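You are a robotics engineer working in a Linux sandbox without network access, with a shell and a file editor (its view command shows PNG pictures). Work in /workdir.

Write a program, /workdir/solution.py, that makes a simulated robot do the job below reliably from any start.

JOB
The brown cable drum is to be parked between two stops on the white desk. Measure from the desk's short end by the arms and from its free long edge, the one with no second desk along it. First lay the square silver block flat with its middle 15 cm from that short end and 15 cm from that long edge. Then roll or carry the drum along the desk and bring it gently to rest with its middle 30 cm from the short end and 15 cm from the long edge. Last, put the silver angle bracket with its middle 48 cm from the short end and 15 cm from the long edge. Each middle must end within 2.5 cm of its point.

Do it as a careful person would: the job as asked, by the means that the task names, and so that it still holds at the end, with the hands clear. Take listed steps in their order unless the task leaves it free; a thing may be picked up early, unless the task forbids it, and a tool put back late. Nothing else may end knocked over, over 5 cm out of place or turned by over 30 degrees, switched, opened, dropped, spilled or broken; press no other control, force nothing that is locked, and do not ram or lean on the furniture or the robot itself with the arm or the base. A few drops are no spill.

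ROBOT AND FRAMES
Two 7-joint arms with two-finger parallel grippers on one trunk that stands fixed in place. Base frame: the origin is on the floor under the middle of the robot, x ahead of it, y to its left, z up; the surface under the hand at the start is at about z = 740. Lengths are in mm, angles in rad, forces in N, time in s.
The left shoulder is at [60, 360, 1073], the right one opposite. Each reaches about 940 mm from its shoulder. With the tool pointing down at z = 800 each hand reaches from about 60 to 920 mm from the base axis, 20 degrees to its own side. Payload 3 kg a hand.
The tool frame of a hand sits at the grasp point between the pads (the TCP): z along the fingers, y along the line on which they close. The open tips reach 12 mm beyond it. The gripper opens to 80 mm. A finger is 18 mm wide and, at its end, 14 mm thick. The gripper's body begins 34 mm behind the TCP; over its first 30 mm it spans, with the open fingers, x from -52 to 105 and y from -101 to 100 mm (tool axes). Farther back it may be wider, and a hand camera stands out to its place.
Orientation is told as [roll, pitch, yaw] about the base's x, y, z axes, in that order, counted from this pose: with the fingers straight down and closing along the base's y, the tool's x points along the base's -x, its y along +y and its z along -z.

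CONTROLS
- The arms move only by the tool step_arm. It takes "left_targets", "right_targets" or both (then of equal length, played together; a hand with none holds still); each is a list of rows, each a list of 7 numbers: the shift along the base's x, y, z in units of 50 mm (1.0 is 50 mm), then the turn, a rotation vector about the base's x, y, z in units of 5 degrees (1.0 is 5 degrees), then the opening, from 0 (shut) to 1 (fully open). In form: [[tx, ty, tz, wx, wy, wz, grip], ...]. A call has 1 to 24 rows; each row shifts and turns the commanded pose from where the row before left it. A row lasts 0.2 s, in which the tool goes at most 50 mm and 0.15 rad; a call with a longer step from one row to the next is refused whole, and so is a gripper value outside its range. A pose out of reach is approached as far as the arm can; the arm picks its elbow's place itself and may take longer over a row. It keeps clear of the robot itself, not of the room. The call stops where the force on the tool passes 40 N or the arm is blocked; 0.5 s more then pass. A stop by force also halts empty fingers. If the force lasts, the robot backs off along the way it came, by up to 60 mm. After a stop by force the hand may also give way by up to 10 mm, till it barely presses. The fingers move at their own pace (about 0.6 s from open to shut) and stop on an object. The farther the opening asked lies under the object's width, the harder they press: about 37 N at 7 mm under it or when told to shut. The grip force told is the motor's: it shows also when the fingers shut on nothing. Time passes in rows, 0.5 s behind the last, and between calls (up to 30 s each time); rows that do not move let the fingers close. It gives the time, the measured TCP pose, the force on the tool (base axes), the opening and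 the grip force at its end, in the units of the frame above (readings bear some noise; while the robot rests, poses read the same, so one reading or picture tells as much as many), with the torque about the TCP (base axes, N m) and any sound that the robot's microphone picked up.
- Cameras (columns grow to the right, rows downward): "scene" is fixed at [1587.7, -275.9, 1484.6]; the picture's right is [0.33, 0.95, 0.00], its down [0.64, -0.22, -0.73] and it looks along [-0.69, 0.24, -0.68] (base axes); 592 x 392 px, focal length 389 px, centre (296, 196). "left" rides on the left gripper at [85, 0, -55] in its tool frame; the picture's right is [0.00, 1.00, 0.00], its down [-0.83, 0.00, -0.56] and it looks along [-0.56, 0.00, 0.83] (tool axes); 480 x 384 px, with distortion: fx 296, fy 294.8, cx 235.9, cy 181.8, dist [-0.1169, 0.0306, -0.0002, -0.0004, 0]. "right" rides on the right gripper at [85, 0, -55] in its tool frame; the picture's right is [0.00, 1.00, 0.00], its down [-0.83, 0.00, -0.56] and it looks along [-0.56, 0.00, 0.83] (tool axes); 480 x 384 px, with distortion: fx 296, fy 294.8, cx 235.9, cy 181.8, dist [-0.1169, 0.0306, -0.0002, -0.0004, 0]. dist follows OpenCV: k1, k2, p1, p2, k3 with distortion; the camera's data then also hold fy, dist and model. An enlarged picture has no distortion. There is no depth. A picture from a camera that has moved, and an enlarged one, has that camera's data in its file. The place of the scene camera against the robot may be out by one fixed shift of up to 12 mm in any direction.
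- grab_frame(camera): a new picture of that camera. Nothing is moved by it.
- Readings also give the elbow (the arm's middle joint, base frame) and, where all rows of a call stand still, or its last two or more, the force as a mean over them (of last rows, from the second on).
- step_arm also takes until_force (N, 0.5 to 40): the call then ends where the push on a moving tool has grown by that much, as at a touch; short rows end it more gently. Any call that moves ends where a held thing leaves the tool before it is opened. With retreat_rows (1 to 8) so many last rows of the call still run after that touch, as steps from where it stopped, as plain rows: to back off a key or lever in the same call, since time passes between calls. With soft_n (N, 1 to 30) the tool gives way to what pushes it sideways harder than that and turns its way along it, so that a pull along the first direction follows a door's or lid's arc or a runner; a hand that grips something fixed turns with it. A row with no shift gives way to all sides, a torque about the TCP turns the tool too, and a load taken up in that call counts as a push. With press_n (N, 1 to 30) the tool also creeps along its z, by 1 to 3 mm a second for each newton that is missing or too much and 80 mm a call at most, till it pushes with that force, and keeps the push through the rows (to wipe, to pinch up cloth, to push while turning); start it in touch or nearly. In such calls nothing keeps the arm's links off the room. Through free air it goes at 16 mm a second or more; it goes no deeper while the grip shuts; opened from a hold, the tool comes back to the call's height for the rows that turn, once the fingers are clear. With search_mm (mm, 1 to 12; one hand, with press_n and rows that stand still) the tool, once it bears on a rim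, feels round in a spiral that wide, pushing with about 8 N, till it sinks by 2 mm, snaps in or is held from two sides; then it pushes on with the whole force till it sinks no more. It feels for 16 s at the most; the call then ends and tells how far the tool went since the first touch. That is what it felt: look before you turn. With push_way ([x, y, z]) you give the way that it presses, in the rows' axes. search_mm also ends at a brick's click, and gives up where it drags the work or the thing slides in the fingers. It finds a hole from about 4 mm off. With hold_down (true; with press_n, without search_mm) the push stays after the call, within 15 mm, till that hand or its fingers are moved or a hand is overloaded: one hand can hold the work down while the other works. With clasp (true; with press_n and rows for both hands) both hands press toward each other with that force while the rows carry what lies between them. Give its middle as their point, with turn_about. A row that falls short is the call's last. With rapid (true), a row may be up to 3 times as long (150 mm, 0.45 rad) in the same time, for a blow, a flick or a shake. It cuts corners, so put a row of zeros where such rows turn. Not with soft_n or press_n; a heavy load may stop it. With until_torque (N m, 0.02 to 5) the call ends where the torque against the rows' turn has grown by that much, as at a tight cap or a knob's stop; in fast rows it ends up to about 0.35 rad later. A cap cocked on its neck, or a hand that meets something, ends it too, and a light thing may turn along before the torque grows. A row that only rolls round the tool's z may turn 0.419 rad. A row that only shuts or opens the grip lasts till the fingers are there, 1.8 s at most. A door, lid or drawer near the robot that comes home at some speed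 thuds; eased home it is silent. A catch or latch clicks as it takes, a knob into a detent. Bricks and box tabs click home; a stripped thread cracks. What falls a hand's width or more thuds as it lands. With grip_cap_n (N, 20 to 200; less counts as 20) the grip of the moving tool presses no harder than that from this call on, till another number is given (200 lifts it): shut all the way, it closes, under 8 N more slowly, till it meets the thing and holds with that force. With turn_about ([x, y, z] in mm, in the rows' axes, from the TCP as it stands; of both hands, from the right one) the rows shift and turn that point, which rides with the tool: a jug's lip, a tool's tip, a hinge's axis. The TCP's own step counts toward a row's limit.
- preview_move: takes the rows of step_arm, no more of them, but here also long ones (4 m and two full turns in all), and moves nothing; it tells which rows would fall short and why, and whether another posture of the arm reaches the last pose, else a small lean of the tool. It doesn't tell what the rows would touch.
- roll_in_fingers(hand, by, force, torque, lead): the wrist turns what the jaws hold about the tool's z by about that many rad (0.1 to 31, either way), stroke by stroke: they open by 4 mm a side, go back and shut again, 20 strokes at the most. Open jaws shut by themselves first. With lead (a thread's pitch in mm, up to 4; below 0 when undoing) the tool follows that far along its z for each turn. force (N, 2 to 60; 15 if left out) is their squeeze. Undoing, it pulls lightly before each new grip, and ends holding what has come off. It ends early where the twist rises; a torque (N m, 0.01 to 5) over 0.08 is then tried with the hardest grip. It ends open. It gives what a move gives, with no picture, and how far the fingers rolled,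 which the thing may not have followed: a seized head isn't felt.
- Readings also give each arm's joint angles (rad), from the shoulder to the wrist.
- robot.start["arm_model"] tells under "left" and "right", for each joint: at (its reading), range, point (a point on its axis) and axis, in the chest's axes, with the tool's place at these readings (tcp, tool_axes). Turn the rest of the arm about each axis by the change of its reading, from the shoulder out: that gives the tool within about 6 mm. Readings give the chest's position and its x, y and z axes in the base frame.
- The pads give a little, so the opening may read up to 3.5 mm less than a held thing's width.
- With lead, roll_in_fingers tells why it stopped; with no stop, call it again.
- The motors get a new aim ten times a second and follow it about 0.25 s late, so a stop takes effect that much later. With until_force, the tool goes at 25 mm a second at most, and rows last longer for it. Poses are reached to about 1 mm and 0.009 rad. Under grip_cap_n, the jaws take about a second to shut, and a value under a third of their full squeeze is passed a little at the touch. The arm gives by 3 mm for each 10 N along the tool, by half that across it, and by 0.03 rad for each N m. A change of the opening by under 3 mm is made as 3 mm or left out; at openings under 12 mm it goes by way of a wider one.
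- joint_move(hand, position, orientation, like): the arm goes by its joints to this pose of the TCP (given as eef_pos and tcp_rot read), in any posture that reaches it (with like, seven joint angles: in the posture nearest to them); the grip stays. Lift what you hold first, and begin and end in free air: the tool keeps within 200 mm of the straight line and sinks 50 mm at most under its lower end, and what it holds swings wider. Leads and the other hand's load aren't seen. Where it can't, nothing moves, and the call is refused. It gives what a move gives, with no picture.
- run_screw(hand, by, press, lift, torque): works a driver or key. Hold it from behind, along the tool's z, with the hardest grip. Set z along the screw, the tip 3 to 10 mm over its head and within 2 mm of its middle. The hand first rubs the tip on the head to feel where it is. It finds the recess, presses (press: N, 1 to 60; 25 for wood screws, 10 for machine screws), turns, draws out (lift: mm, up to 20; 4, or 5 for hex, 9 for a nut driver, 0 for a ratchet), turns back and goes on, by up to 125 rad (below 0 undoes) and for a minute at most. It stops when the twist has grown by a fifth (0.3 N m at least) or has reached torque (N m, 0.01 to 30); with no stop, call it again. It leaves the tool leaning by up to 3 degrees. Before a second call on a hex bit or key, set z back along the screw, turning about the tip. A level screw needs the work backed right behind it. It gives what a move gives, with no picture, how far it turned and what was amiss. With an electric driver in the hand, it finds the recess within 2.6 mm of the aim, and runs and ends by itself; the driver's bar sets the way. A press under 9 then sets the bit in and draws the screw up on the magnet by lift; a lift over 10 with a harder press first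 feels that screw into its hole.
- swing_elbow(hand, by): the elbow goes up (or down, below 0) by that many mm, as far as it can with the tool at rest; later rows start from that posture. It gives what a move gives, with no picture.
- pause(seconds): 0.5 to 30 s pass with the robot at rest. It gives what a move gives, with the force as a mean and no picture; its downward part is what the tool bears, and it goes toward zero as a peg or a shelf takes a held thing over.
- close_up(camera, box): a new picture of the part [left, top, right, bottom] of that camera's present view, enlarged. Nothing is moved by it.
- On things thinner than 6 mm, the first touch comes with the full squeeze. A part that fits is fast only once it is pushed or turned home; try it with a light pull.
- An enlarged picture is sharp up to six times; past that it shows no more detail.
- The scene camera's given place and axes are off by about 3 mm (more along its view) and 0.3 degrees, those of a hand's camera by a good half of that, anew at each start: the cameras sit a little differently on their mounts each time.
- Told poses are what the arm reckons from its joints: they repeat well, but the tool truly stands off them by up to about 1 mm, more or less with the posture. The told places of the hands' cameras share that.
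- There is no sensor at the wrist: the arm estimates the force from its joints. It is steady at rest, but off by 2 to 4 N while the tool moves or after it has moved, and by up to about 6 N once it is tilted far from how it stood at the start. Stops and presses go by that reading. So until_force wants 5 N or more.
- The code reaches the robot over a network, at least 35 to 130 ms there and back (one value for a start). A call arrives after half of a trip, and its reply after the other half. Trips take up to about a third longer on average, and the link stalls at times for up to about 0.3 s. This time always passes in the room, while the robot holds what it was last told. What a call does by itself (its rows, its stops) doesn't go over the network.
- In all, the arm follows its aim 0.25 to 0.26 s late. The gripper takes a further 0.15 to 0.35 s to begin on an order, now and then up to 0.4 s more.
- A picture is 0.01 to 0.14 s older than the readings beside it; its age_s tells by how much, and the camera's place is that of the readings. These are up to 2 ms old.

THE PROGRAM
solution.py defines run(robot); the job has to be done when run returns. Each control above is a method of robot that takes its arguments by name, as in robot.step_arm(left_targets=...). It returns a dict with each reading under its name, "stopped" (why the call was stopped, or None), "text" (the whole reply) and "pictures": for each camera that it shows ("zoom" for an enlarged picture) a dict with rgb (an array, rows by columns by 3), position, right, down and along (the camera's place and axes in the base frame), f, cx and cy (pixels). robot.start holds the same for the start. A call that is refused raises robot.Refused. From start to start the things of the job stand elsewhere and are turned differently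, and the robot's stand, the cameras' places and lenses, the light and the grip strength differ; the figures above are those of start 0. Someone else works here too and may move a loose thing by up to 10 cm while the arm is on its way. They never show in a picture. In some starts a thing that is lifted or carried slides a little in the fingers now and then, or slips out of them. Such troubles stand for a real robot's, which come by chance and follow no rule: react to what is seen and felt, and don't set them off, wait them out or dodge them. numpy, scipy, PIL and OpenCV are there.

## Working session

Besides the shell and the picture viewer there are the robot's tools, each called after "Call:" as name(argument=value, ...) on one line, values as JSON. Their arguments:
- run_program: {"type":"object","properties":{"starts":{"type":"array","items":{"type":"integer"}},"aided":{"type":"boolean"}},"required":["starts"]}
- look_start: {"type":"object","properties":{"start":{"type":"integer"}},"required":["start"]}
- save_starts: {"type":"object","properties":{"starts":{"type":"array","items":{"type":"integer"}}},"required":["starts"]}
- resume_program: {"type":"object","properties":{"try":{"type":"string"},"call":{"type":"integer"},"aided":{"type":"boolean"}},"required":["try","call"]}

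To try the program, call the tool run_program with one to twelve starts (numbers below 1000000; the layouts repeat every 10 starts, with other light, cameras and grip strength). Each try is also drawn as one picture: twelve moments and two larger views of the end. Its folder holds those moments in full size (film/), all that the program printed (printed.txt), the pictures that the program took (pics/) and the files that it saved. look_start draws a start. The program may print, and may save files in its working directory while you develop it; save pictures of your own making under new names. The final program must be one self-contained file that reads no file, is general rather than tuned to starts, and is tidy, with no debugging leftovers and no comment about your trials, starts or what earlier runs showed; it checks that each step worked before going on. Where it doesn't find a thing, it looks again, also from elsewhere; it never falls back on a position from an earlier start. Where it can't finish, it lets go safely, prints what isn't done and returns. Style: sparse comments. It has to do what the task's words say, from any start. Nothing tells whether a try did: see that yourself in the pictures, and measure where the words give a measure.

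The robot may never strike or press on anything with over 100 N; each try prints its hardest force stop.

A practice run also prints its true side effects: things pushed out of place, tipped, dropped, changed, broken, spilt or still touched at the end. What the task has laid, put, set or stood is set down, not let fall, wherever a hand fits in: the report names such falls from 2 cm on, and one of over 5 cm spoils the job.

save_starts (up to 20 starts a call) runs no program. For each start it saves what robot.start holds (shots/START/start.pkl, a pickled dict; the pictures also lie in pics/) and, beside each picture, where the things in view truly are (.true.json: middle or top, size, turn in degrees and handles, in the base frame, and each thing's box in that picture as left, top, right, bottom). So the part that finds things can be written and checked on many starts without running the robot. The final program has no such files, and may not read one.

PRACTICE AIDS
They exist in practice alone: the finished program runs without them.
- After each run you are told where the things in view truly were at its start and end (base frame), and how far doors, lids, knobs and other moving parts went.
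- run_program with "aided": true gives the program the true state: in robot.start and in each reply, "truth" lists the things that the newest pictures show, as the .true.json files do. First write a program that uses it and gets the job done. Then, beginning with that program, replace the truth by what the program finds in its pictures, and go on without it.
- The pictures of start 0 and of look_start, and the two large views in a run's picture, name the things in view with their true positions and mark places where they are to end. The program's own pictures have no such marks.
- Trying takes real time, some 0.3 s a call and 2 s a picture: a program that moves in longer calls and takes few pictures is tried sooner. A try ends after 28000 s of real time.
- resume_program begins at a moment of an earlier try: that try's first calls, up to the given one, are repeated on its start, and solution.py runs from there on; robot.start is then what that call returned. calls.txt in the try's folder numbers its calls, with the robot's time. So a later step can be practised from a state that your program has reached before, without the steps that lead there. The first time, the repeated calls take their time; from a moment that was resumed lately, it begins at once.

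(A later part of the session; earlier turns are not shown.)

View /workdir/runs/002_start9/pics/000_scene.png

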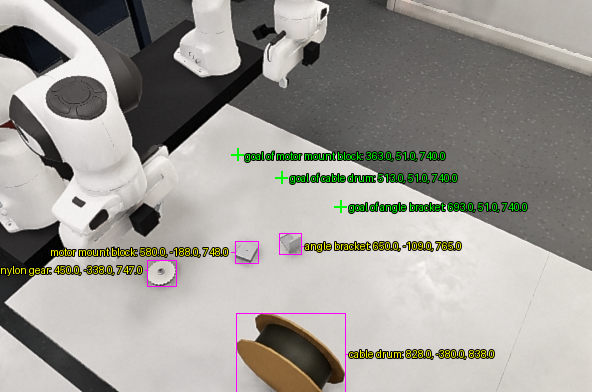

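View /workdir/runs/003_start2/pics/000_scene.png

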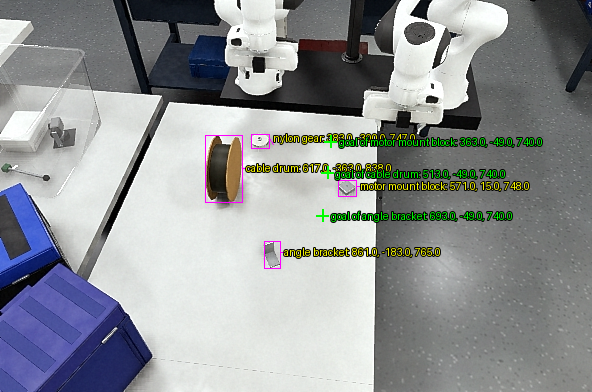

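View /workdir/runs/004_start6/pics/000_scene.png

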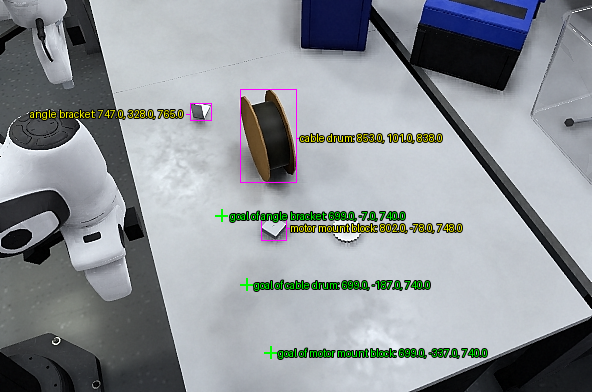

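```bash
mkdir -p /workdir/dev; cd /workdir; cat > dev/exp_base.py <<'EOF'
import numpy as np, pickle, time
from scipy.spatial.transform import Rotation as Rot
R0 = np.diag([-1., 1., -1.])
def rot(rpy): return Rot.from_euler('xyz', rpy).as_matrix() @ R0
class B:
    def __init__(s, robot):
        s.r = robot; s.last = robot.start; s.grip = {'left':1., 'right':1.}; s.log=[]
    def pose(s, h): return np.array(s.last[h+'_eef_pos']), rot(s.last[h+'_tcp_rot'])
    def keep(s, res, tag=''):
        s.log.append((tag,res))
        if 'left_eef_pos' in res: s.last = res
        return res
    def rows(s, h, p, R=None, g=None, step=40, astep=.13):
        p0, R_ = s.pose(h)
        if R is None: R = R_
        if g is not None: s.grip[h] = g
        d = np.array(p, float) - p0; w = Rot.from_matrix(R @ R_.T).as_rotvec()
        n = int(max(1, np.ceil(np.linalg.norm(d)/step), np.ceil(np.linalg.norm(w)/astep)))
        return [list(d/n/50)+list(np.degrees(w)/n/5)+[s.grip[h]]]*n
    def move(s, h, p, R=None, g=None, step=40, tag='', **kw):
        rows = s.rows(h,p,R,g,step)
        for i in range(0,len(rows),24):
            res = s.keep(s.r.step_arm(**{h+'_targets': rows[i:i+24]}, **kw), tag)
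        print(tag, h, 'want', np.round(p,1), 'got', res[h+'_eef_pos'], res[h+'_tcp_rot'], 'F', res[h+'_wrist_force'], 'w', res[h+'_gripper_width'], res[h+'_grasp_force'], 'stop', res['stopped'], 't', res['clock'], list(res['pictures']))
        return res
    def save(s): pickle.dump(s.log, open('log.pkl','wb'))
def truth(res, name):
    t = res['truth']
    if isinstance(t, dict): t = t.get('things', t)
    for th in t:
        if th['name'] == name: return th
EOF
cat dev/exp_base.py > solution.py; cat >> solution.py <<'EOF'
def run(robot):
    b = B(robot)
    print(robot.start['truth'])
    try:
        r = b.move('right', [600,-146,860], rot([0,0,0]), tag='block')
        print(r['text']); print({k:v for k,v in r.items() if k not in ('pictures','text')})
        z = b.keep(robot.close_up(camera='right', box=[160,20,320,148]),'zoomblock'); print(z['text'], {k:v for k,v in z['pictures']['zoom'].items() if k!='rgb'}, z['pictures']['zoom']['rgb'].shape)
        b.move('right', [500,-300,1000], rot([0,0,0]))
        r = b.move('left', [600,300,900], rot([0,0,0]), tag='bracket')
        b.keep(robot.close_up(camera='left', box=[140,80,300,208]),'zoombr')
        b.keep(robot.close_up(camera='scene', box=[270,90,400,190]),'zoomscene')
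        b.move('left', [600,300,1020], rot([0,0,0]))
        b.move('left', [707,99,1000], rot([0,0,-np.pi/2]), tag='overdrum')
        b.keep(robot.close_up(camera='scene', box=[220,0,440,180]),'zoomscene')
        b.move('left', [707,99,916], step=20, tag='down')
        print(b.keep(robot.pause(seconds=1))['text'])
        b.move('left', [707,99,916], g=0, tag='shut')
        print(b.keep(robot.pause(seconds=1))['text'])
        b.move('left', [707,99,946], step=10, tag='lift')
        print(b.keep(robot.pause(seconds=1))['text'])
        r=b.move('left', [699,0,946], step=20, tag='carry'); print(r['truth'])
        r=b.move('left', [699,0,910], step=5, tag='lower', until_force=5); print(r['text'], r['truth'])
        print(b.keep(robot.pause(seconds=1))['text'])
        p,_=b.pose('left')
        r=b.move('left', p, g=1, tag='open'); print(r['truth'])
        r=b.move('left', p+[0,0,80], step=20, tag='up'); print(r['truth'])
        b.keep(robot.pause(seconds=5))
        r=b.keep(robot.grab_frame(camera='scene')); print(r['text'],r['truth'])
        for x in (800,830,860,880):
            rows=b.rows('left',[x,200,1000],rot([0,0,-np.pi/2]),step=1000,astep=3)
            r=robot.preview_move(left_targets=rows); print(x,{k:v for k,v in r.items() if k!='pictures'})
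    finally:
        b.save()
EOF
```

```text
(no output)
```

Call:
run_program(starts=[0], aided=true)

```text
start 0: the program ran to its end; ended at 34 s after 26 calls; force stops 0; side effects: none; picture: runs/005_start0/film.png
truly, at the start (base frame, mm): motor mount block middle [622.0, -146.0, 748.0], turned -13.0 degrees; white desk top [900.0, 100.0, 740.0], turned 90.0 degrees; cable drum middle [707.0, 99.0, 838.0], turned 90.0 degrees; angle bracket middle [649.0, 286.0, 765.0], turned 135.0 degrees
truly, at the end (base frame, mm): motor mount block middle [622.0, -146.0, 748.0], turned -13.0 degrees; white desk top [900.0, 100.0, 740.0], turned 90.0 degrees; cable drum middle [699.0, 1.0, 838.0], turned 90.0 degrees; angle bracket middle [649.0, 286.0, 765.0], turned 135.0 degrees; nylon gear middle [950.0, -241.0, 747.0], turned 90.0 degrees
], 'yaw': 135.0, 'tilt': 0, 'foot_top_z': [740.0, 790.0]}, {'name': 'nylon gear', 'centre': [950.0, -241.0, 747.0], 'size': [60.0, 60.0, 14.0], 'yaw': 90.0, 'tilt': 0, 'foot_top_z': [740.0, 754.0]}]}
860 {'stopped': None, 'text': 'left hand would fall short: row 1 (row 1: the arm is stretched; short by 44.0 mm and 0.0 rad; no clear posture reaches the last pose from here; it does with the tool turned by [0.0, -0.524, 0.0] rad about the base axes)', 'left hand would fall short': 'row 1 (row 1: the arm is stretched; short by 44.0 mm and 0.0 rad; no clear posture reaches the last pose from here; it does with the tool turned by [0.0, -0.524, 0.0] rad about the base axes)', 'truth': [{'name': 'motor mount block', 'centre': [622.0, -146.0, 748.0], 'size': [40.0, 40.0, 16.0], 'yaw': -13.0, 'tilt': 0, 'foot_top_z': [740.0, 756.0]}, {'name': 'white desk', 'top': [900.0, 100.0, 740.0], 'size': [840.0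, 600.0], 'yaw': 90.0}, {'name': 'cable drum', 'centre': [699.0, 1.0, 838.0], 'size': [196.0, 64.0, 196.0], 'yaw': 90.0, 'tilt': 0, 'foot_top_z': [740.0, 936.0]}, {'name': 'angle bracket', 'centre': [649.0, 286.0, 765.0], 'size': [30.0, 50.0, 50.0], 'yaw': 135.0, 'tilt': 0, 'foot_top_z': [740.0, 790.0]}, {'name': 'nylon gear', 'centre': [950.0, -241.0, 747.0], 'size': [60.0, 60.0, 14.0], 'yaw': 90.0, 'tilt': 0, 'foot_top_z': [740.0, 754.0]}]}
880 {'stopped': None, 'text': 'left hand would fall short: row 1 (row 1: the arm is stretched; short by 84.0 mm and 0.0 rad; no clear posture reaches the last pose from here; it does with the tool turned by [0.0, -0.524, 0.0] rad about the base axes)', 'left hand would fall short': 'row 1 (row 1: the arm is stretched; short by 84.0 mm and 0.0 rad; no clear posture reaches the last pose from here; it does with the tool turned by [0.0, -0.524, 0.0] rad about the base axes)', 'truth': [{'name': 'motor mount block', 'centre': [622.0, -146.0, 748.0], 'size': [40.0, 40.0, 16.0], 'yaw': -13.0, 'tilt': 0, 'foot_top_z': [740.0, 756.0]}, {'name': 'white desk', 'top': [900.0, 100.0, 740.0], 'size': [840.0, 600.0], 'yaw': 90.0}, {'name': 'cable drum', 'centre': [699.0, 1.0, 838.0], 'size': [196.0, 64.0, 196.0], 'yaw': 90.0, 'tilt': 0, 'foot_top_z': [740.0, 936.0]}, {'name': 'angle bracket', 'centre': [649.0, 286.0, 765.0], 'size': [30.0, 50.0, 50.0], 'yaw': 135.0, 'tilt': 0, 'foot_top_z': [740.0, 790.0]}, {'name': 'nylon gear', 'centre': [950.0, -241.0, 747.0], 'size': [60.0, 60.0, 14.0], 'yaw': 90.0, 'tilt': 0, 'foot_top_z': [740.0, 754.0]}]}
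```

```bash
cd /workdir; ls -R runs/005_start0 | head -90; grep -v "^\[{'name" runs/005_start0/printed.txt | sed -e "s/, 'truth.*//" | cut -c1-420 | grep -v -e joint -e elbow -e chest -e right_ ; cat runs/005_start0/calls.txt | cut -c1-150
```

```text
runs/005_start0:
calls.txt
film
film.png
log.pkl
pics
printed.txt
solution.py

runs/005_start0/film:
00_0s.png
01_5s.png
02_5s.png
03_11s.png
04_18s.png
05_18s.png
06_23s.png
07_23s.png
08_33s.png
09_33s.png
10_33s.png
11_34s.png

runs/005_start0/pics:
000_left.json
000_left.png
000_right.json
000_right.png
000_scene.json
000_scene.png
002_zoom.json
002_zoom.png
005_zoom.json
005_zoom.png
006_zoom.json
006_zoom.png
010_zoom.json
010_zoom.png
027_scene.json
027_scene.png
block right want [ 600 -146  860] got [599.8, -146.3, 859.5] [0.0, 0.002, 0.0] F [-0.4, -1.1, 0.2] w 80.1 0.0 stop None t 1.7 []
clock: 1.7
left_eef_pos: [614.4, 269.5, 1007.4]
left_tcp_rot: [0.0, 0.0, 0.002]
left_wrist_force: [-0.4, -0.5, -0.5]
left_torque: [0.1, -0.05, 0.0]
left_gripper_width: 80.1
left_grasp_force: 0.0
2.83 times; it has an f, cx and cy of its own {'position': array([ 514.9, -145.3,  914.9]), 'right': array([-1.6e-03,  1.0e+00, -2.0e-04]), 'down': array([0.8279, 0.0015, 0.5608]), 'along': array([ 5.608e-01,  8.000e-04, -8.280e-01]), 'f': 837.0, 'cx': 227.4, 'cy': 480.0, 'age_s': 0.124} (384, 480, 3)
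 right want [ 500 -300 1000] got [500.6, -300.3, 999.9] [0.003, -0.002, 0.0] F [0.9, 0.2, -1.5] w 80.1 0.1 stop None t 3.6 []
bracket left want [600 300 900] got [599.7, 300.0, 900.8] [0.0, -0.002, 0.0] F [0.2, 2.1, -1.7] w 80.1 0.0 stop None t 4.8 []
 left want [ 600  300 1020] got [600.5, 299.9, 1019.3] [0.0, -0.002, 0.0] F [0.2, 1.8, -1.0] w 80.1 0.0 stop None t 6.2 []
overdrum left want [ 707   99 1000] got [706.8, 98.7, 1000.1] [0.0, 0.003, -1.574] F [-0.4, 0.0, -0.5] w 80.1 0.1 stop None t 9.5 []
down left want [707  99 916] got [707.4, 99.1, 915.9] [0.0, 0.003, -1.571] F [0.0, 1.9, 0.8] w 80.1 0.1 stop None t 11.2 []
clock: 12.9
left_eef_pos: [707.2, 98.8, 916.3]
left_tcp_rot: [0.0, 0.003, -1.571]
left_wrist_force: [0.0, 2.2, 0.4]
left_mean force: [0.04, 2.22, 0.38]
left_torque: [-0.13, 0.17, -0.06]
left_gripper_width: 80.1
left_grasp_force: 0.0
shut left want [707  99 916] got [706.6, 99.1, 916.0] [-0.004, 0.004, -1.571] F [-0.5, 2.8, 0.4] w 63.9 37.5 stop None t 14.6 []
clock: 16.2
left_eef_pos: [706.6, 99.1, 916.0]
left_tcp_rot: [-0.004, 0.004, -1.571]
left_wrist_force: [-0.6, 2.7, 0.4]
left_mean force: [-0.65, 2.78, 0.36]
left_torque: [-0.21, 0.07, -0.03]
left_gripper_width: 63.9
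left_grasp_force: 36.7
lift left want [707  99 946] got [707.4, 99.3, 944.9] [-0.005, 0.004, -1.571] F [-1.5, 0.2, -5.5] w 63.9 37.1 stop None t 17.6 []
clock: 19.2
left_eef_pos: [707.3, 99.3, 945.3]
left_tcp_rot: [-0.005, 0.004, -1.571]
left_wrist_force: [-1.4, 0.2, -5.1]
left_mean force: [-1.45, 0.16, -5.06]
left_torque: [0.03, 0.04, -0.09]
left_gripper_width: 63.9
left_grasp_force: 37.3
carry left want [699   0 946] got [698.6, -0.6, 946.1] [0.002, 0.0, -1.569] F [-0.6, 1.7, -6.3] w 63.9 37.1 stop None t 20.9 []
lower left want [699   0 910] got [698.6, 0.4, 915.9] [-0.002, 0.003, -1.569] F [-1.2, 0.8, -2.3] w 63.9 36.8 stop stopped in row 8 (left hand): the force on the tool changed by as much as was asked; the commanded pose now lies on the row's line, as far along as the tool got t 23.3 []
clock: 23.3
left_eef_pos: [698.6, 0.4, 915.9]
left_tcp_rot: [-0.002, 0.003, -1.569]
left_wrist_force: [-1.2, 0.8, -2.3]
left_torque: [-0.02, 0.08, 0.04]
left_gripper_width: 63.9
left_grasp_force: 36.8
stopped in row 8 (left hand): the force on the tool changed by as much as was asked; the commanded pose now lies on the row's line, as far along as the tool got [{'name': 'motor mount block', 'centre': [622.0, -146.0, 748.0], 'size': [40.0, 40.0, 16.0], 'yaw': -13.0, 'tilt': 0, 'foot_top_z': [740.0, 756.0]}, {'name': 'white desk', 'top': [900.0, 100.0, 740.0], 'size': [840.0, 600.0], 'yaw': 90.0}, {'name': 'cable dru
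clock: 24.9
left_eef_pos: [698.5, 0.4, 915.9]
left_tcp_rot: [-0.002, 0.003, -1.569]
left_wrist_force: [-1.0, 0.6, -2.6]
left_mean force: [-0.99, 0.65, -2.55]
left_torque: [-0.03, 0.05, 0.06]
left_gripper_width: 63.9
left_grasp_force: 37.2
open left want [6.985e+02 4.000e-01 9.159e+02] got [698.6, 0.4, 916.1] [-0.002, 0.003, -1.569] F [-1.2, 0.4, 0.2] w 79.8 0.1 stop None t 26.1 []
up left want [6.985e+02 4.000e-01 9.959e+02] got [698.2, 0.2, 995.5] [-0.002, 0.002, -1.569] F [0.6, -0.2, -0.8] w 79.8 0.2 stop None t 27.5 []
taken [{'name': 'motor mount block', 'centre': [622.0, -146.0, 748.0], 'size': [40.0, 40.0, 16.0], 'yaw': -13.0, 'tilt': 0, 'foot_top_z': [740.0, 756.0]}, {'name': 'white desk', 'top': [900.0, 100.0, 740.0], 'size': [840.0, 600.0], 'yaw': 90.0}, {'name': 'cable drum', 'centre': [699.0, 1.0, 838.0], 'size': [196.0, 64.0, 196.0], 'yaw': 90.0, 'tilt': 0, 'foot_top_z': [740.0, 936.0]}, {'name': 'angle bracket', 'centre':
800 {'stopped': None, 'text': 'every row is in reach', 'every row is in reach': ''
830 {'stopped': None, 'text': 'every row is in reach', 'every row is in reach': ''
860 {'stopped': None, 'text': 'left hand would fall short: row 1 (row 1: the arm is stretched; short by 44.0 mm and 0.0 rad; no clear posture reaches the last pose from here; it does with the tool turned by [0.0, -0.524, 0.0] rad about the base axes)', 'left hand would fall short': 'row 1 (row 1: the arm is stretched; short by 44.0 mm and 0.0 rad; no clear posture reaches the last pose from here; it does with the too
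880 {'stopped': None, 'text': 'left hand would fall short: row 1 (row 1: the arm is stretched; short by 84.0 mm and 0.0 rad; no clear posture reaches the last pose from here; it does with the tool turned by [0.0, -0.524, 0.0] rad about the base axes)', 'left hand would fall short': 'row 1 (row 1: the arm is stretched; short by 84.0 mm and 0.0 rad; no clear posture reaches the last pose from here; it does with the too
1 1.7 s step_arm
2 1.8 s close_up
3 3.6 s step_arm
4 4.8 s step_arm
5 4.9 s close_up
6 5.0 s close_up
7 6.2 s step_arm
8 9.5 s step_arm
9 9.6 s close_up
10 11.2 s step_arm
11 12.9 s pause
12 14.6 s step_arm
13 16.2 s pause
14 17.6 s step_arm
15 19.2 s pause
16 20.9 s step_arm
17 23.3 s step_arm
18 24.9 s pause
19 26.1 s step_arm
20 27.5 s step_arm
21 33.1 s pause
22 33.3 s grab_frame
23 33.4 s preview_move
24 33.5 s preview_move
25 33.6 s preview_move
26 33.7 s preview_move
```

View /workdir/runs/005_start0/film.png

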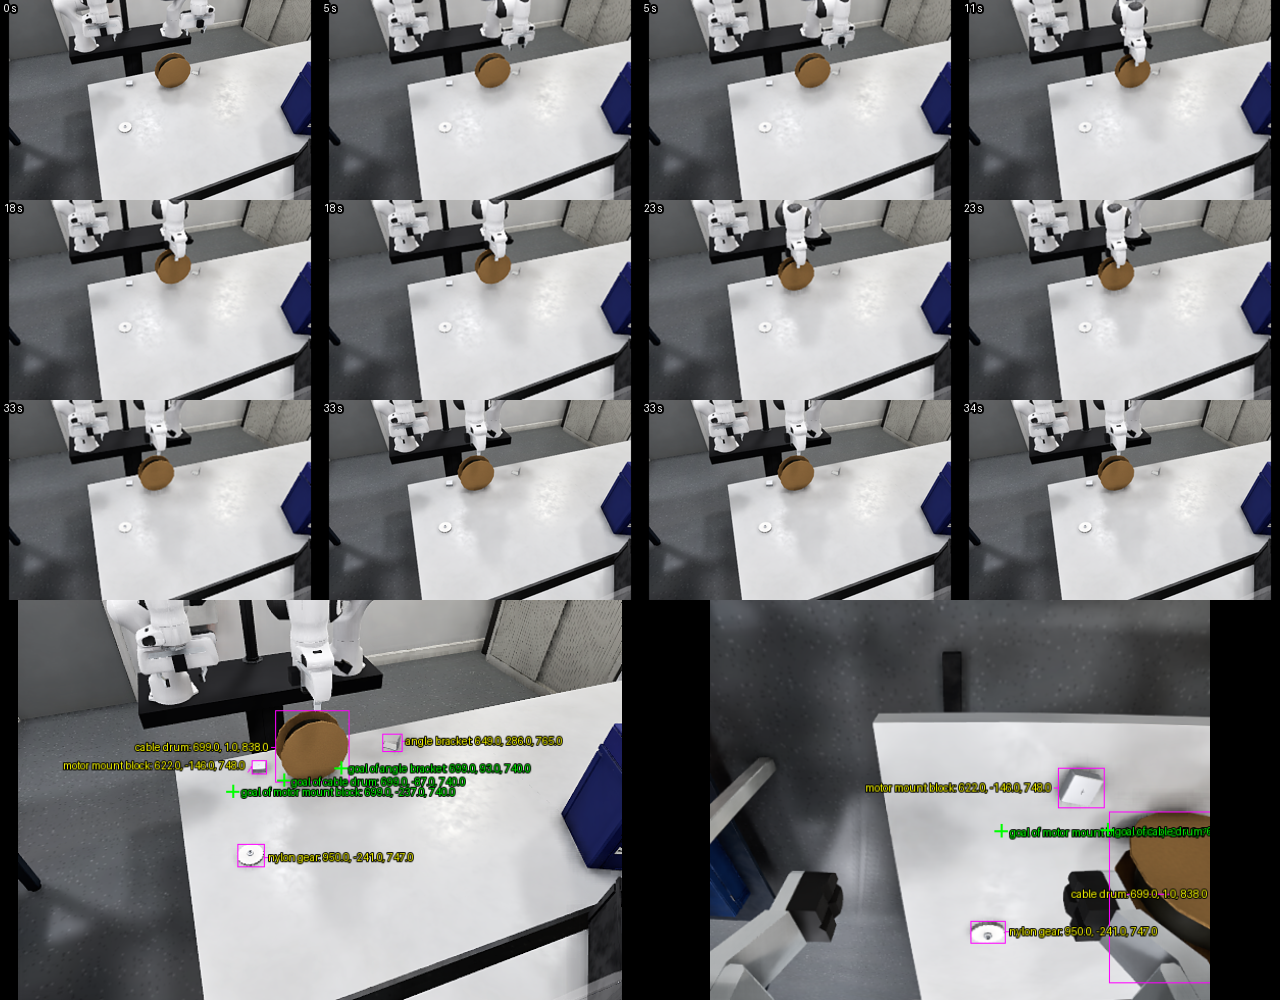

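```bash
cd /workdir; python3 -c "
from PIL import Image
import numpy as np
ims=[Image.open(f'runs/005_start0/pics/{n}_zoom.png').convert('RGB') for n in ('002','005','006','010')]
print([i.size for i in ims])
W=Image.new('RGB',(1200,800))
for k,i in enumerate(ims): W.paste(i,((k%2)*600,(k//2)*400))
W.resize((1800,1200),Image.LANCZOS).save('pics/z.png')
"; cat runs/005_start0/pics/00[256]_zoom.json
```

```text
[(480, 384), (480, 384), (592, 392), (592, 392)]
{"position": [514.9, -145.3, 914.9], "right": [-0.0016, 1.0, -0.0002], "down": [0.8279, 0.0015, 0.5608], "along": [0.5608, 0.0008, -0.828], "f": 837.0, "cx": 227.4, "cy": 480.0, "age_s": 0.124}{"position": [514.9, 299.9, 954.7], "right": [-0.0016, 1.0, -0.0002], "down": [0.8267, 0.0014, 0.5626], "along": [0.5626, 0.0008, -0.8267], "f": 864.2, "cx": 288.1, "cy": 306.1, "age_s": 0.126}{"position": [1587.7, -275.9, 1484.6], "right": [0.3268, 0.9451, 0.0], "down": [0.6413, -0.2218, -0.7345], "along": [-0.6942, 0.24, -0.6786], "f": 1524.9, "cx": 143.1, "cy": 415.5, "age_s": 0.135}
```

View /workdir/pics/z.png

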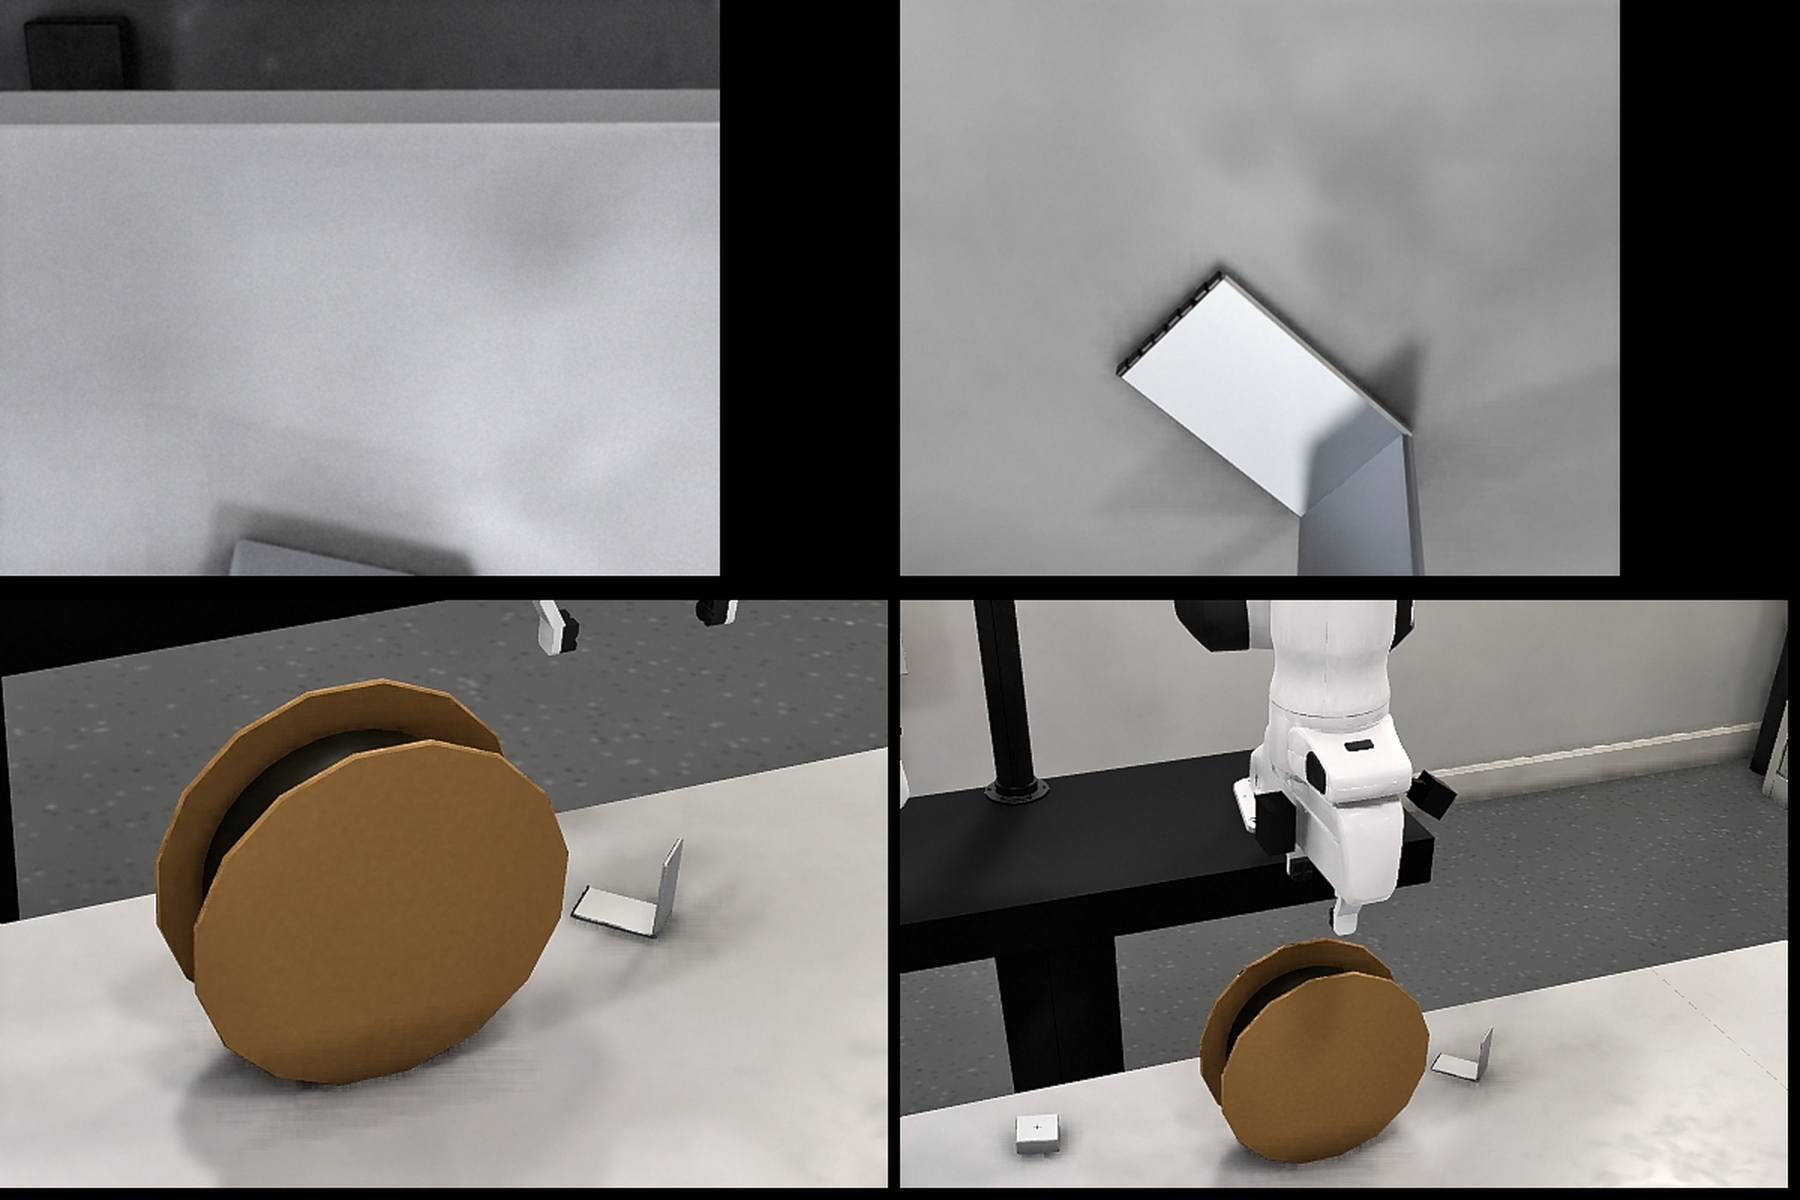

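```bash
cd /workdir; cat dev/exp_base.py > solution.py; cat >> solution.py <<'EOF'
def proj(pic, P):
    d = np.array(P,float)-pic['position']; x=d@pic['right']; y=d@pic['down']; z=d@pic['along']
    x,y=x/z,y/z
    if 'dist' in pic:
        r2=x*x+y*y; k=1+pic['dist'][0]*r2+pic['dist'][1]*r2*r2; x*=k; y*=k
    return np.array([pic['f']*x+pic['cx'], pic.get('fy',pic['f'])*y+pic['cy']]), z
def zoom(b, cam, pic, P, half, tag):
    c,z=proj(pic,P); H,W=pic['rgb'].shape[:2]
    if not (10<c[0]<W-10 and 10<c[1]<H-10): return
    h=max(half*pic['f']/z, H/12); w=h*W/H
    h=min(h,H/2); w=min(w,W/2)
    c=np.clip(c,[w,h],[W-w,H-h])
    b.keep(b.r.close_up(camera=cam, box=[int(c[0]-w),int(c[1]-h),int(c[0]+w),int(c[1]+h)]),tag)
def both(b, pl, pr, Rl, Rr):
    L=b.rows('left',pl,Rl); R=b.rows('right',pr,Rr); n=max(len(L),len(R))
    f=lambda rows:[[v*len(rows)/n for v in rows[0][:6]]+[1.]]*n
    r=b.keep(b.r.step_arm(left_targets=f(L), right_targets=f(R)),'both')
    print(r['stopped'], r['left_eef_pos'], r['right_eef_pos'], r['left_joint angles'], r['right_joint angles'])
def run(robot):
    b = B(robot); T={}
    def upd(r):
        for t in r['truth']:
            if 'centre' in t: T[t['name']]=t
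    b.keep(robot.start,'start'); upd(robot.start)
    try:
        both(b,[430,300,1180],[430,-300,1180],rot([0,.44,0]),rot([0,.44,0]))
        for c in ('left','right','scene'):
            r=b.keep(robot.grab_frame(camera=c),'s1_'+c); upd(r)
        for n in ('motor mount block','angle bracket'): zoom(b,'scene',r['pictures']['scene'],T[n]['centre'],70,'z_scene_'+n)
        both(b,[600,250,1150],[600,-250,1150],rot([0,.1,0]),rot([0,.1,0]))
        pics={}
        for c in ('left','right'):
            r=b.keep(robot.grab_frame(camera=c),'s2_'+c); upd(r); pics[c]=r['pictures'][c]
        for n,t in list(T.items()):
            if n=='cable drum': continue
            c='left' if t['centre'][1]>0 else 'right'
            zoom(b,c,pics[c],t['centre'],70,'z_s2_'+n)
        rng=np.random.default_rng(int(robot.start['left_eef_pos'][0]*10))
        for n in ('motor mount block','angle bracket','cable drum'):
            P=np.array(T[n]['centre']); c='left' if P[1]>0 else 'right'; o='right' if c=='left' else 'left'
            s=1 if c=='left' else -1
            b.move(o,[400,-s*400,1150],rot([0,0,0]))
            yaw=rng.uniform(-1.2,1.2); R=rot([0,0,yaw])
            p=P+R[:,0]*(30 if n!='cable drum' else 30); p[2]=990 if n!='cable drum' else 1060
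            sh=np.array([60,360*s]); d=p[:2]-sh
            if np.linalg.norm(d)>770: p[:2]=sh+d*770/np.linalg.norm(d)
            b.move(c,p,R)
            r=b.keep(robot.grab_frame(camera=c),'h_'+n); upd(r)
            if n!='cable drum': zoom(b,c,r['pictures'][c],T[n]['centre'],60,'z_h_'+n)
    finally:
        b.save()
EOF
```

```text
(no output)
```

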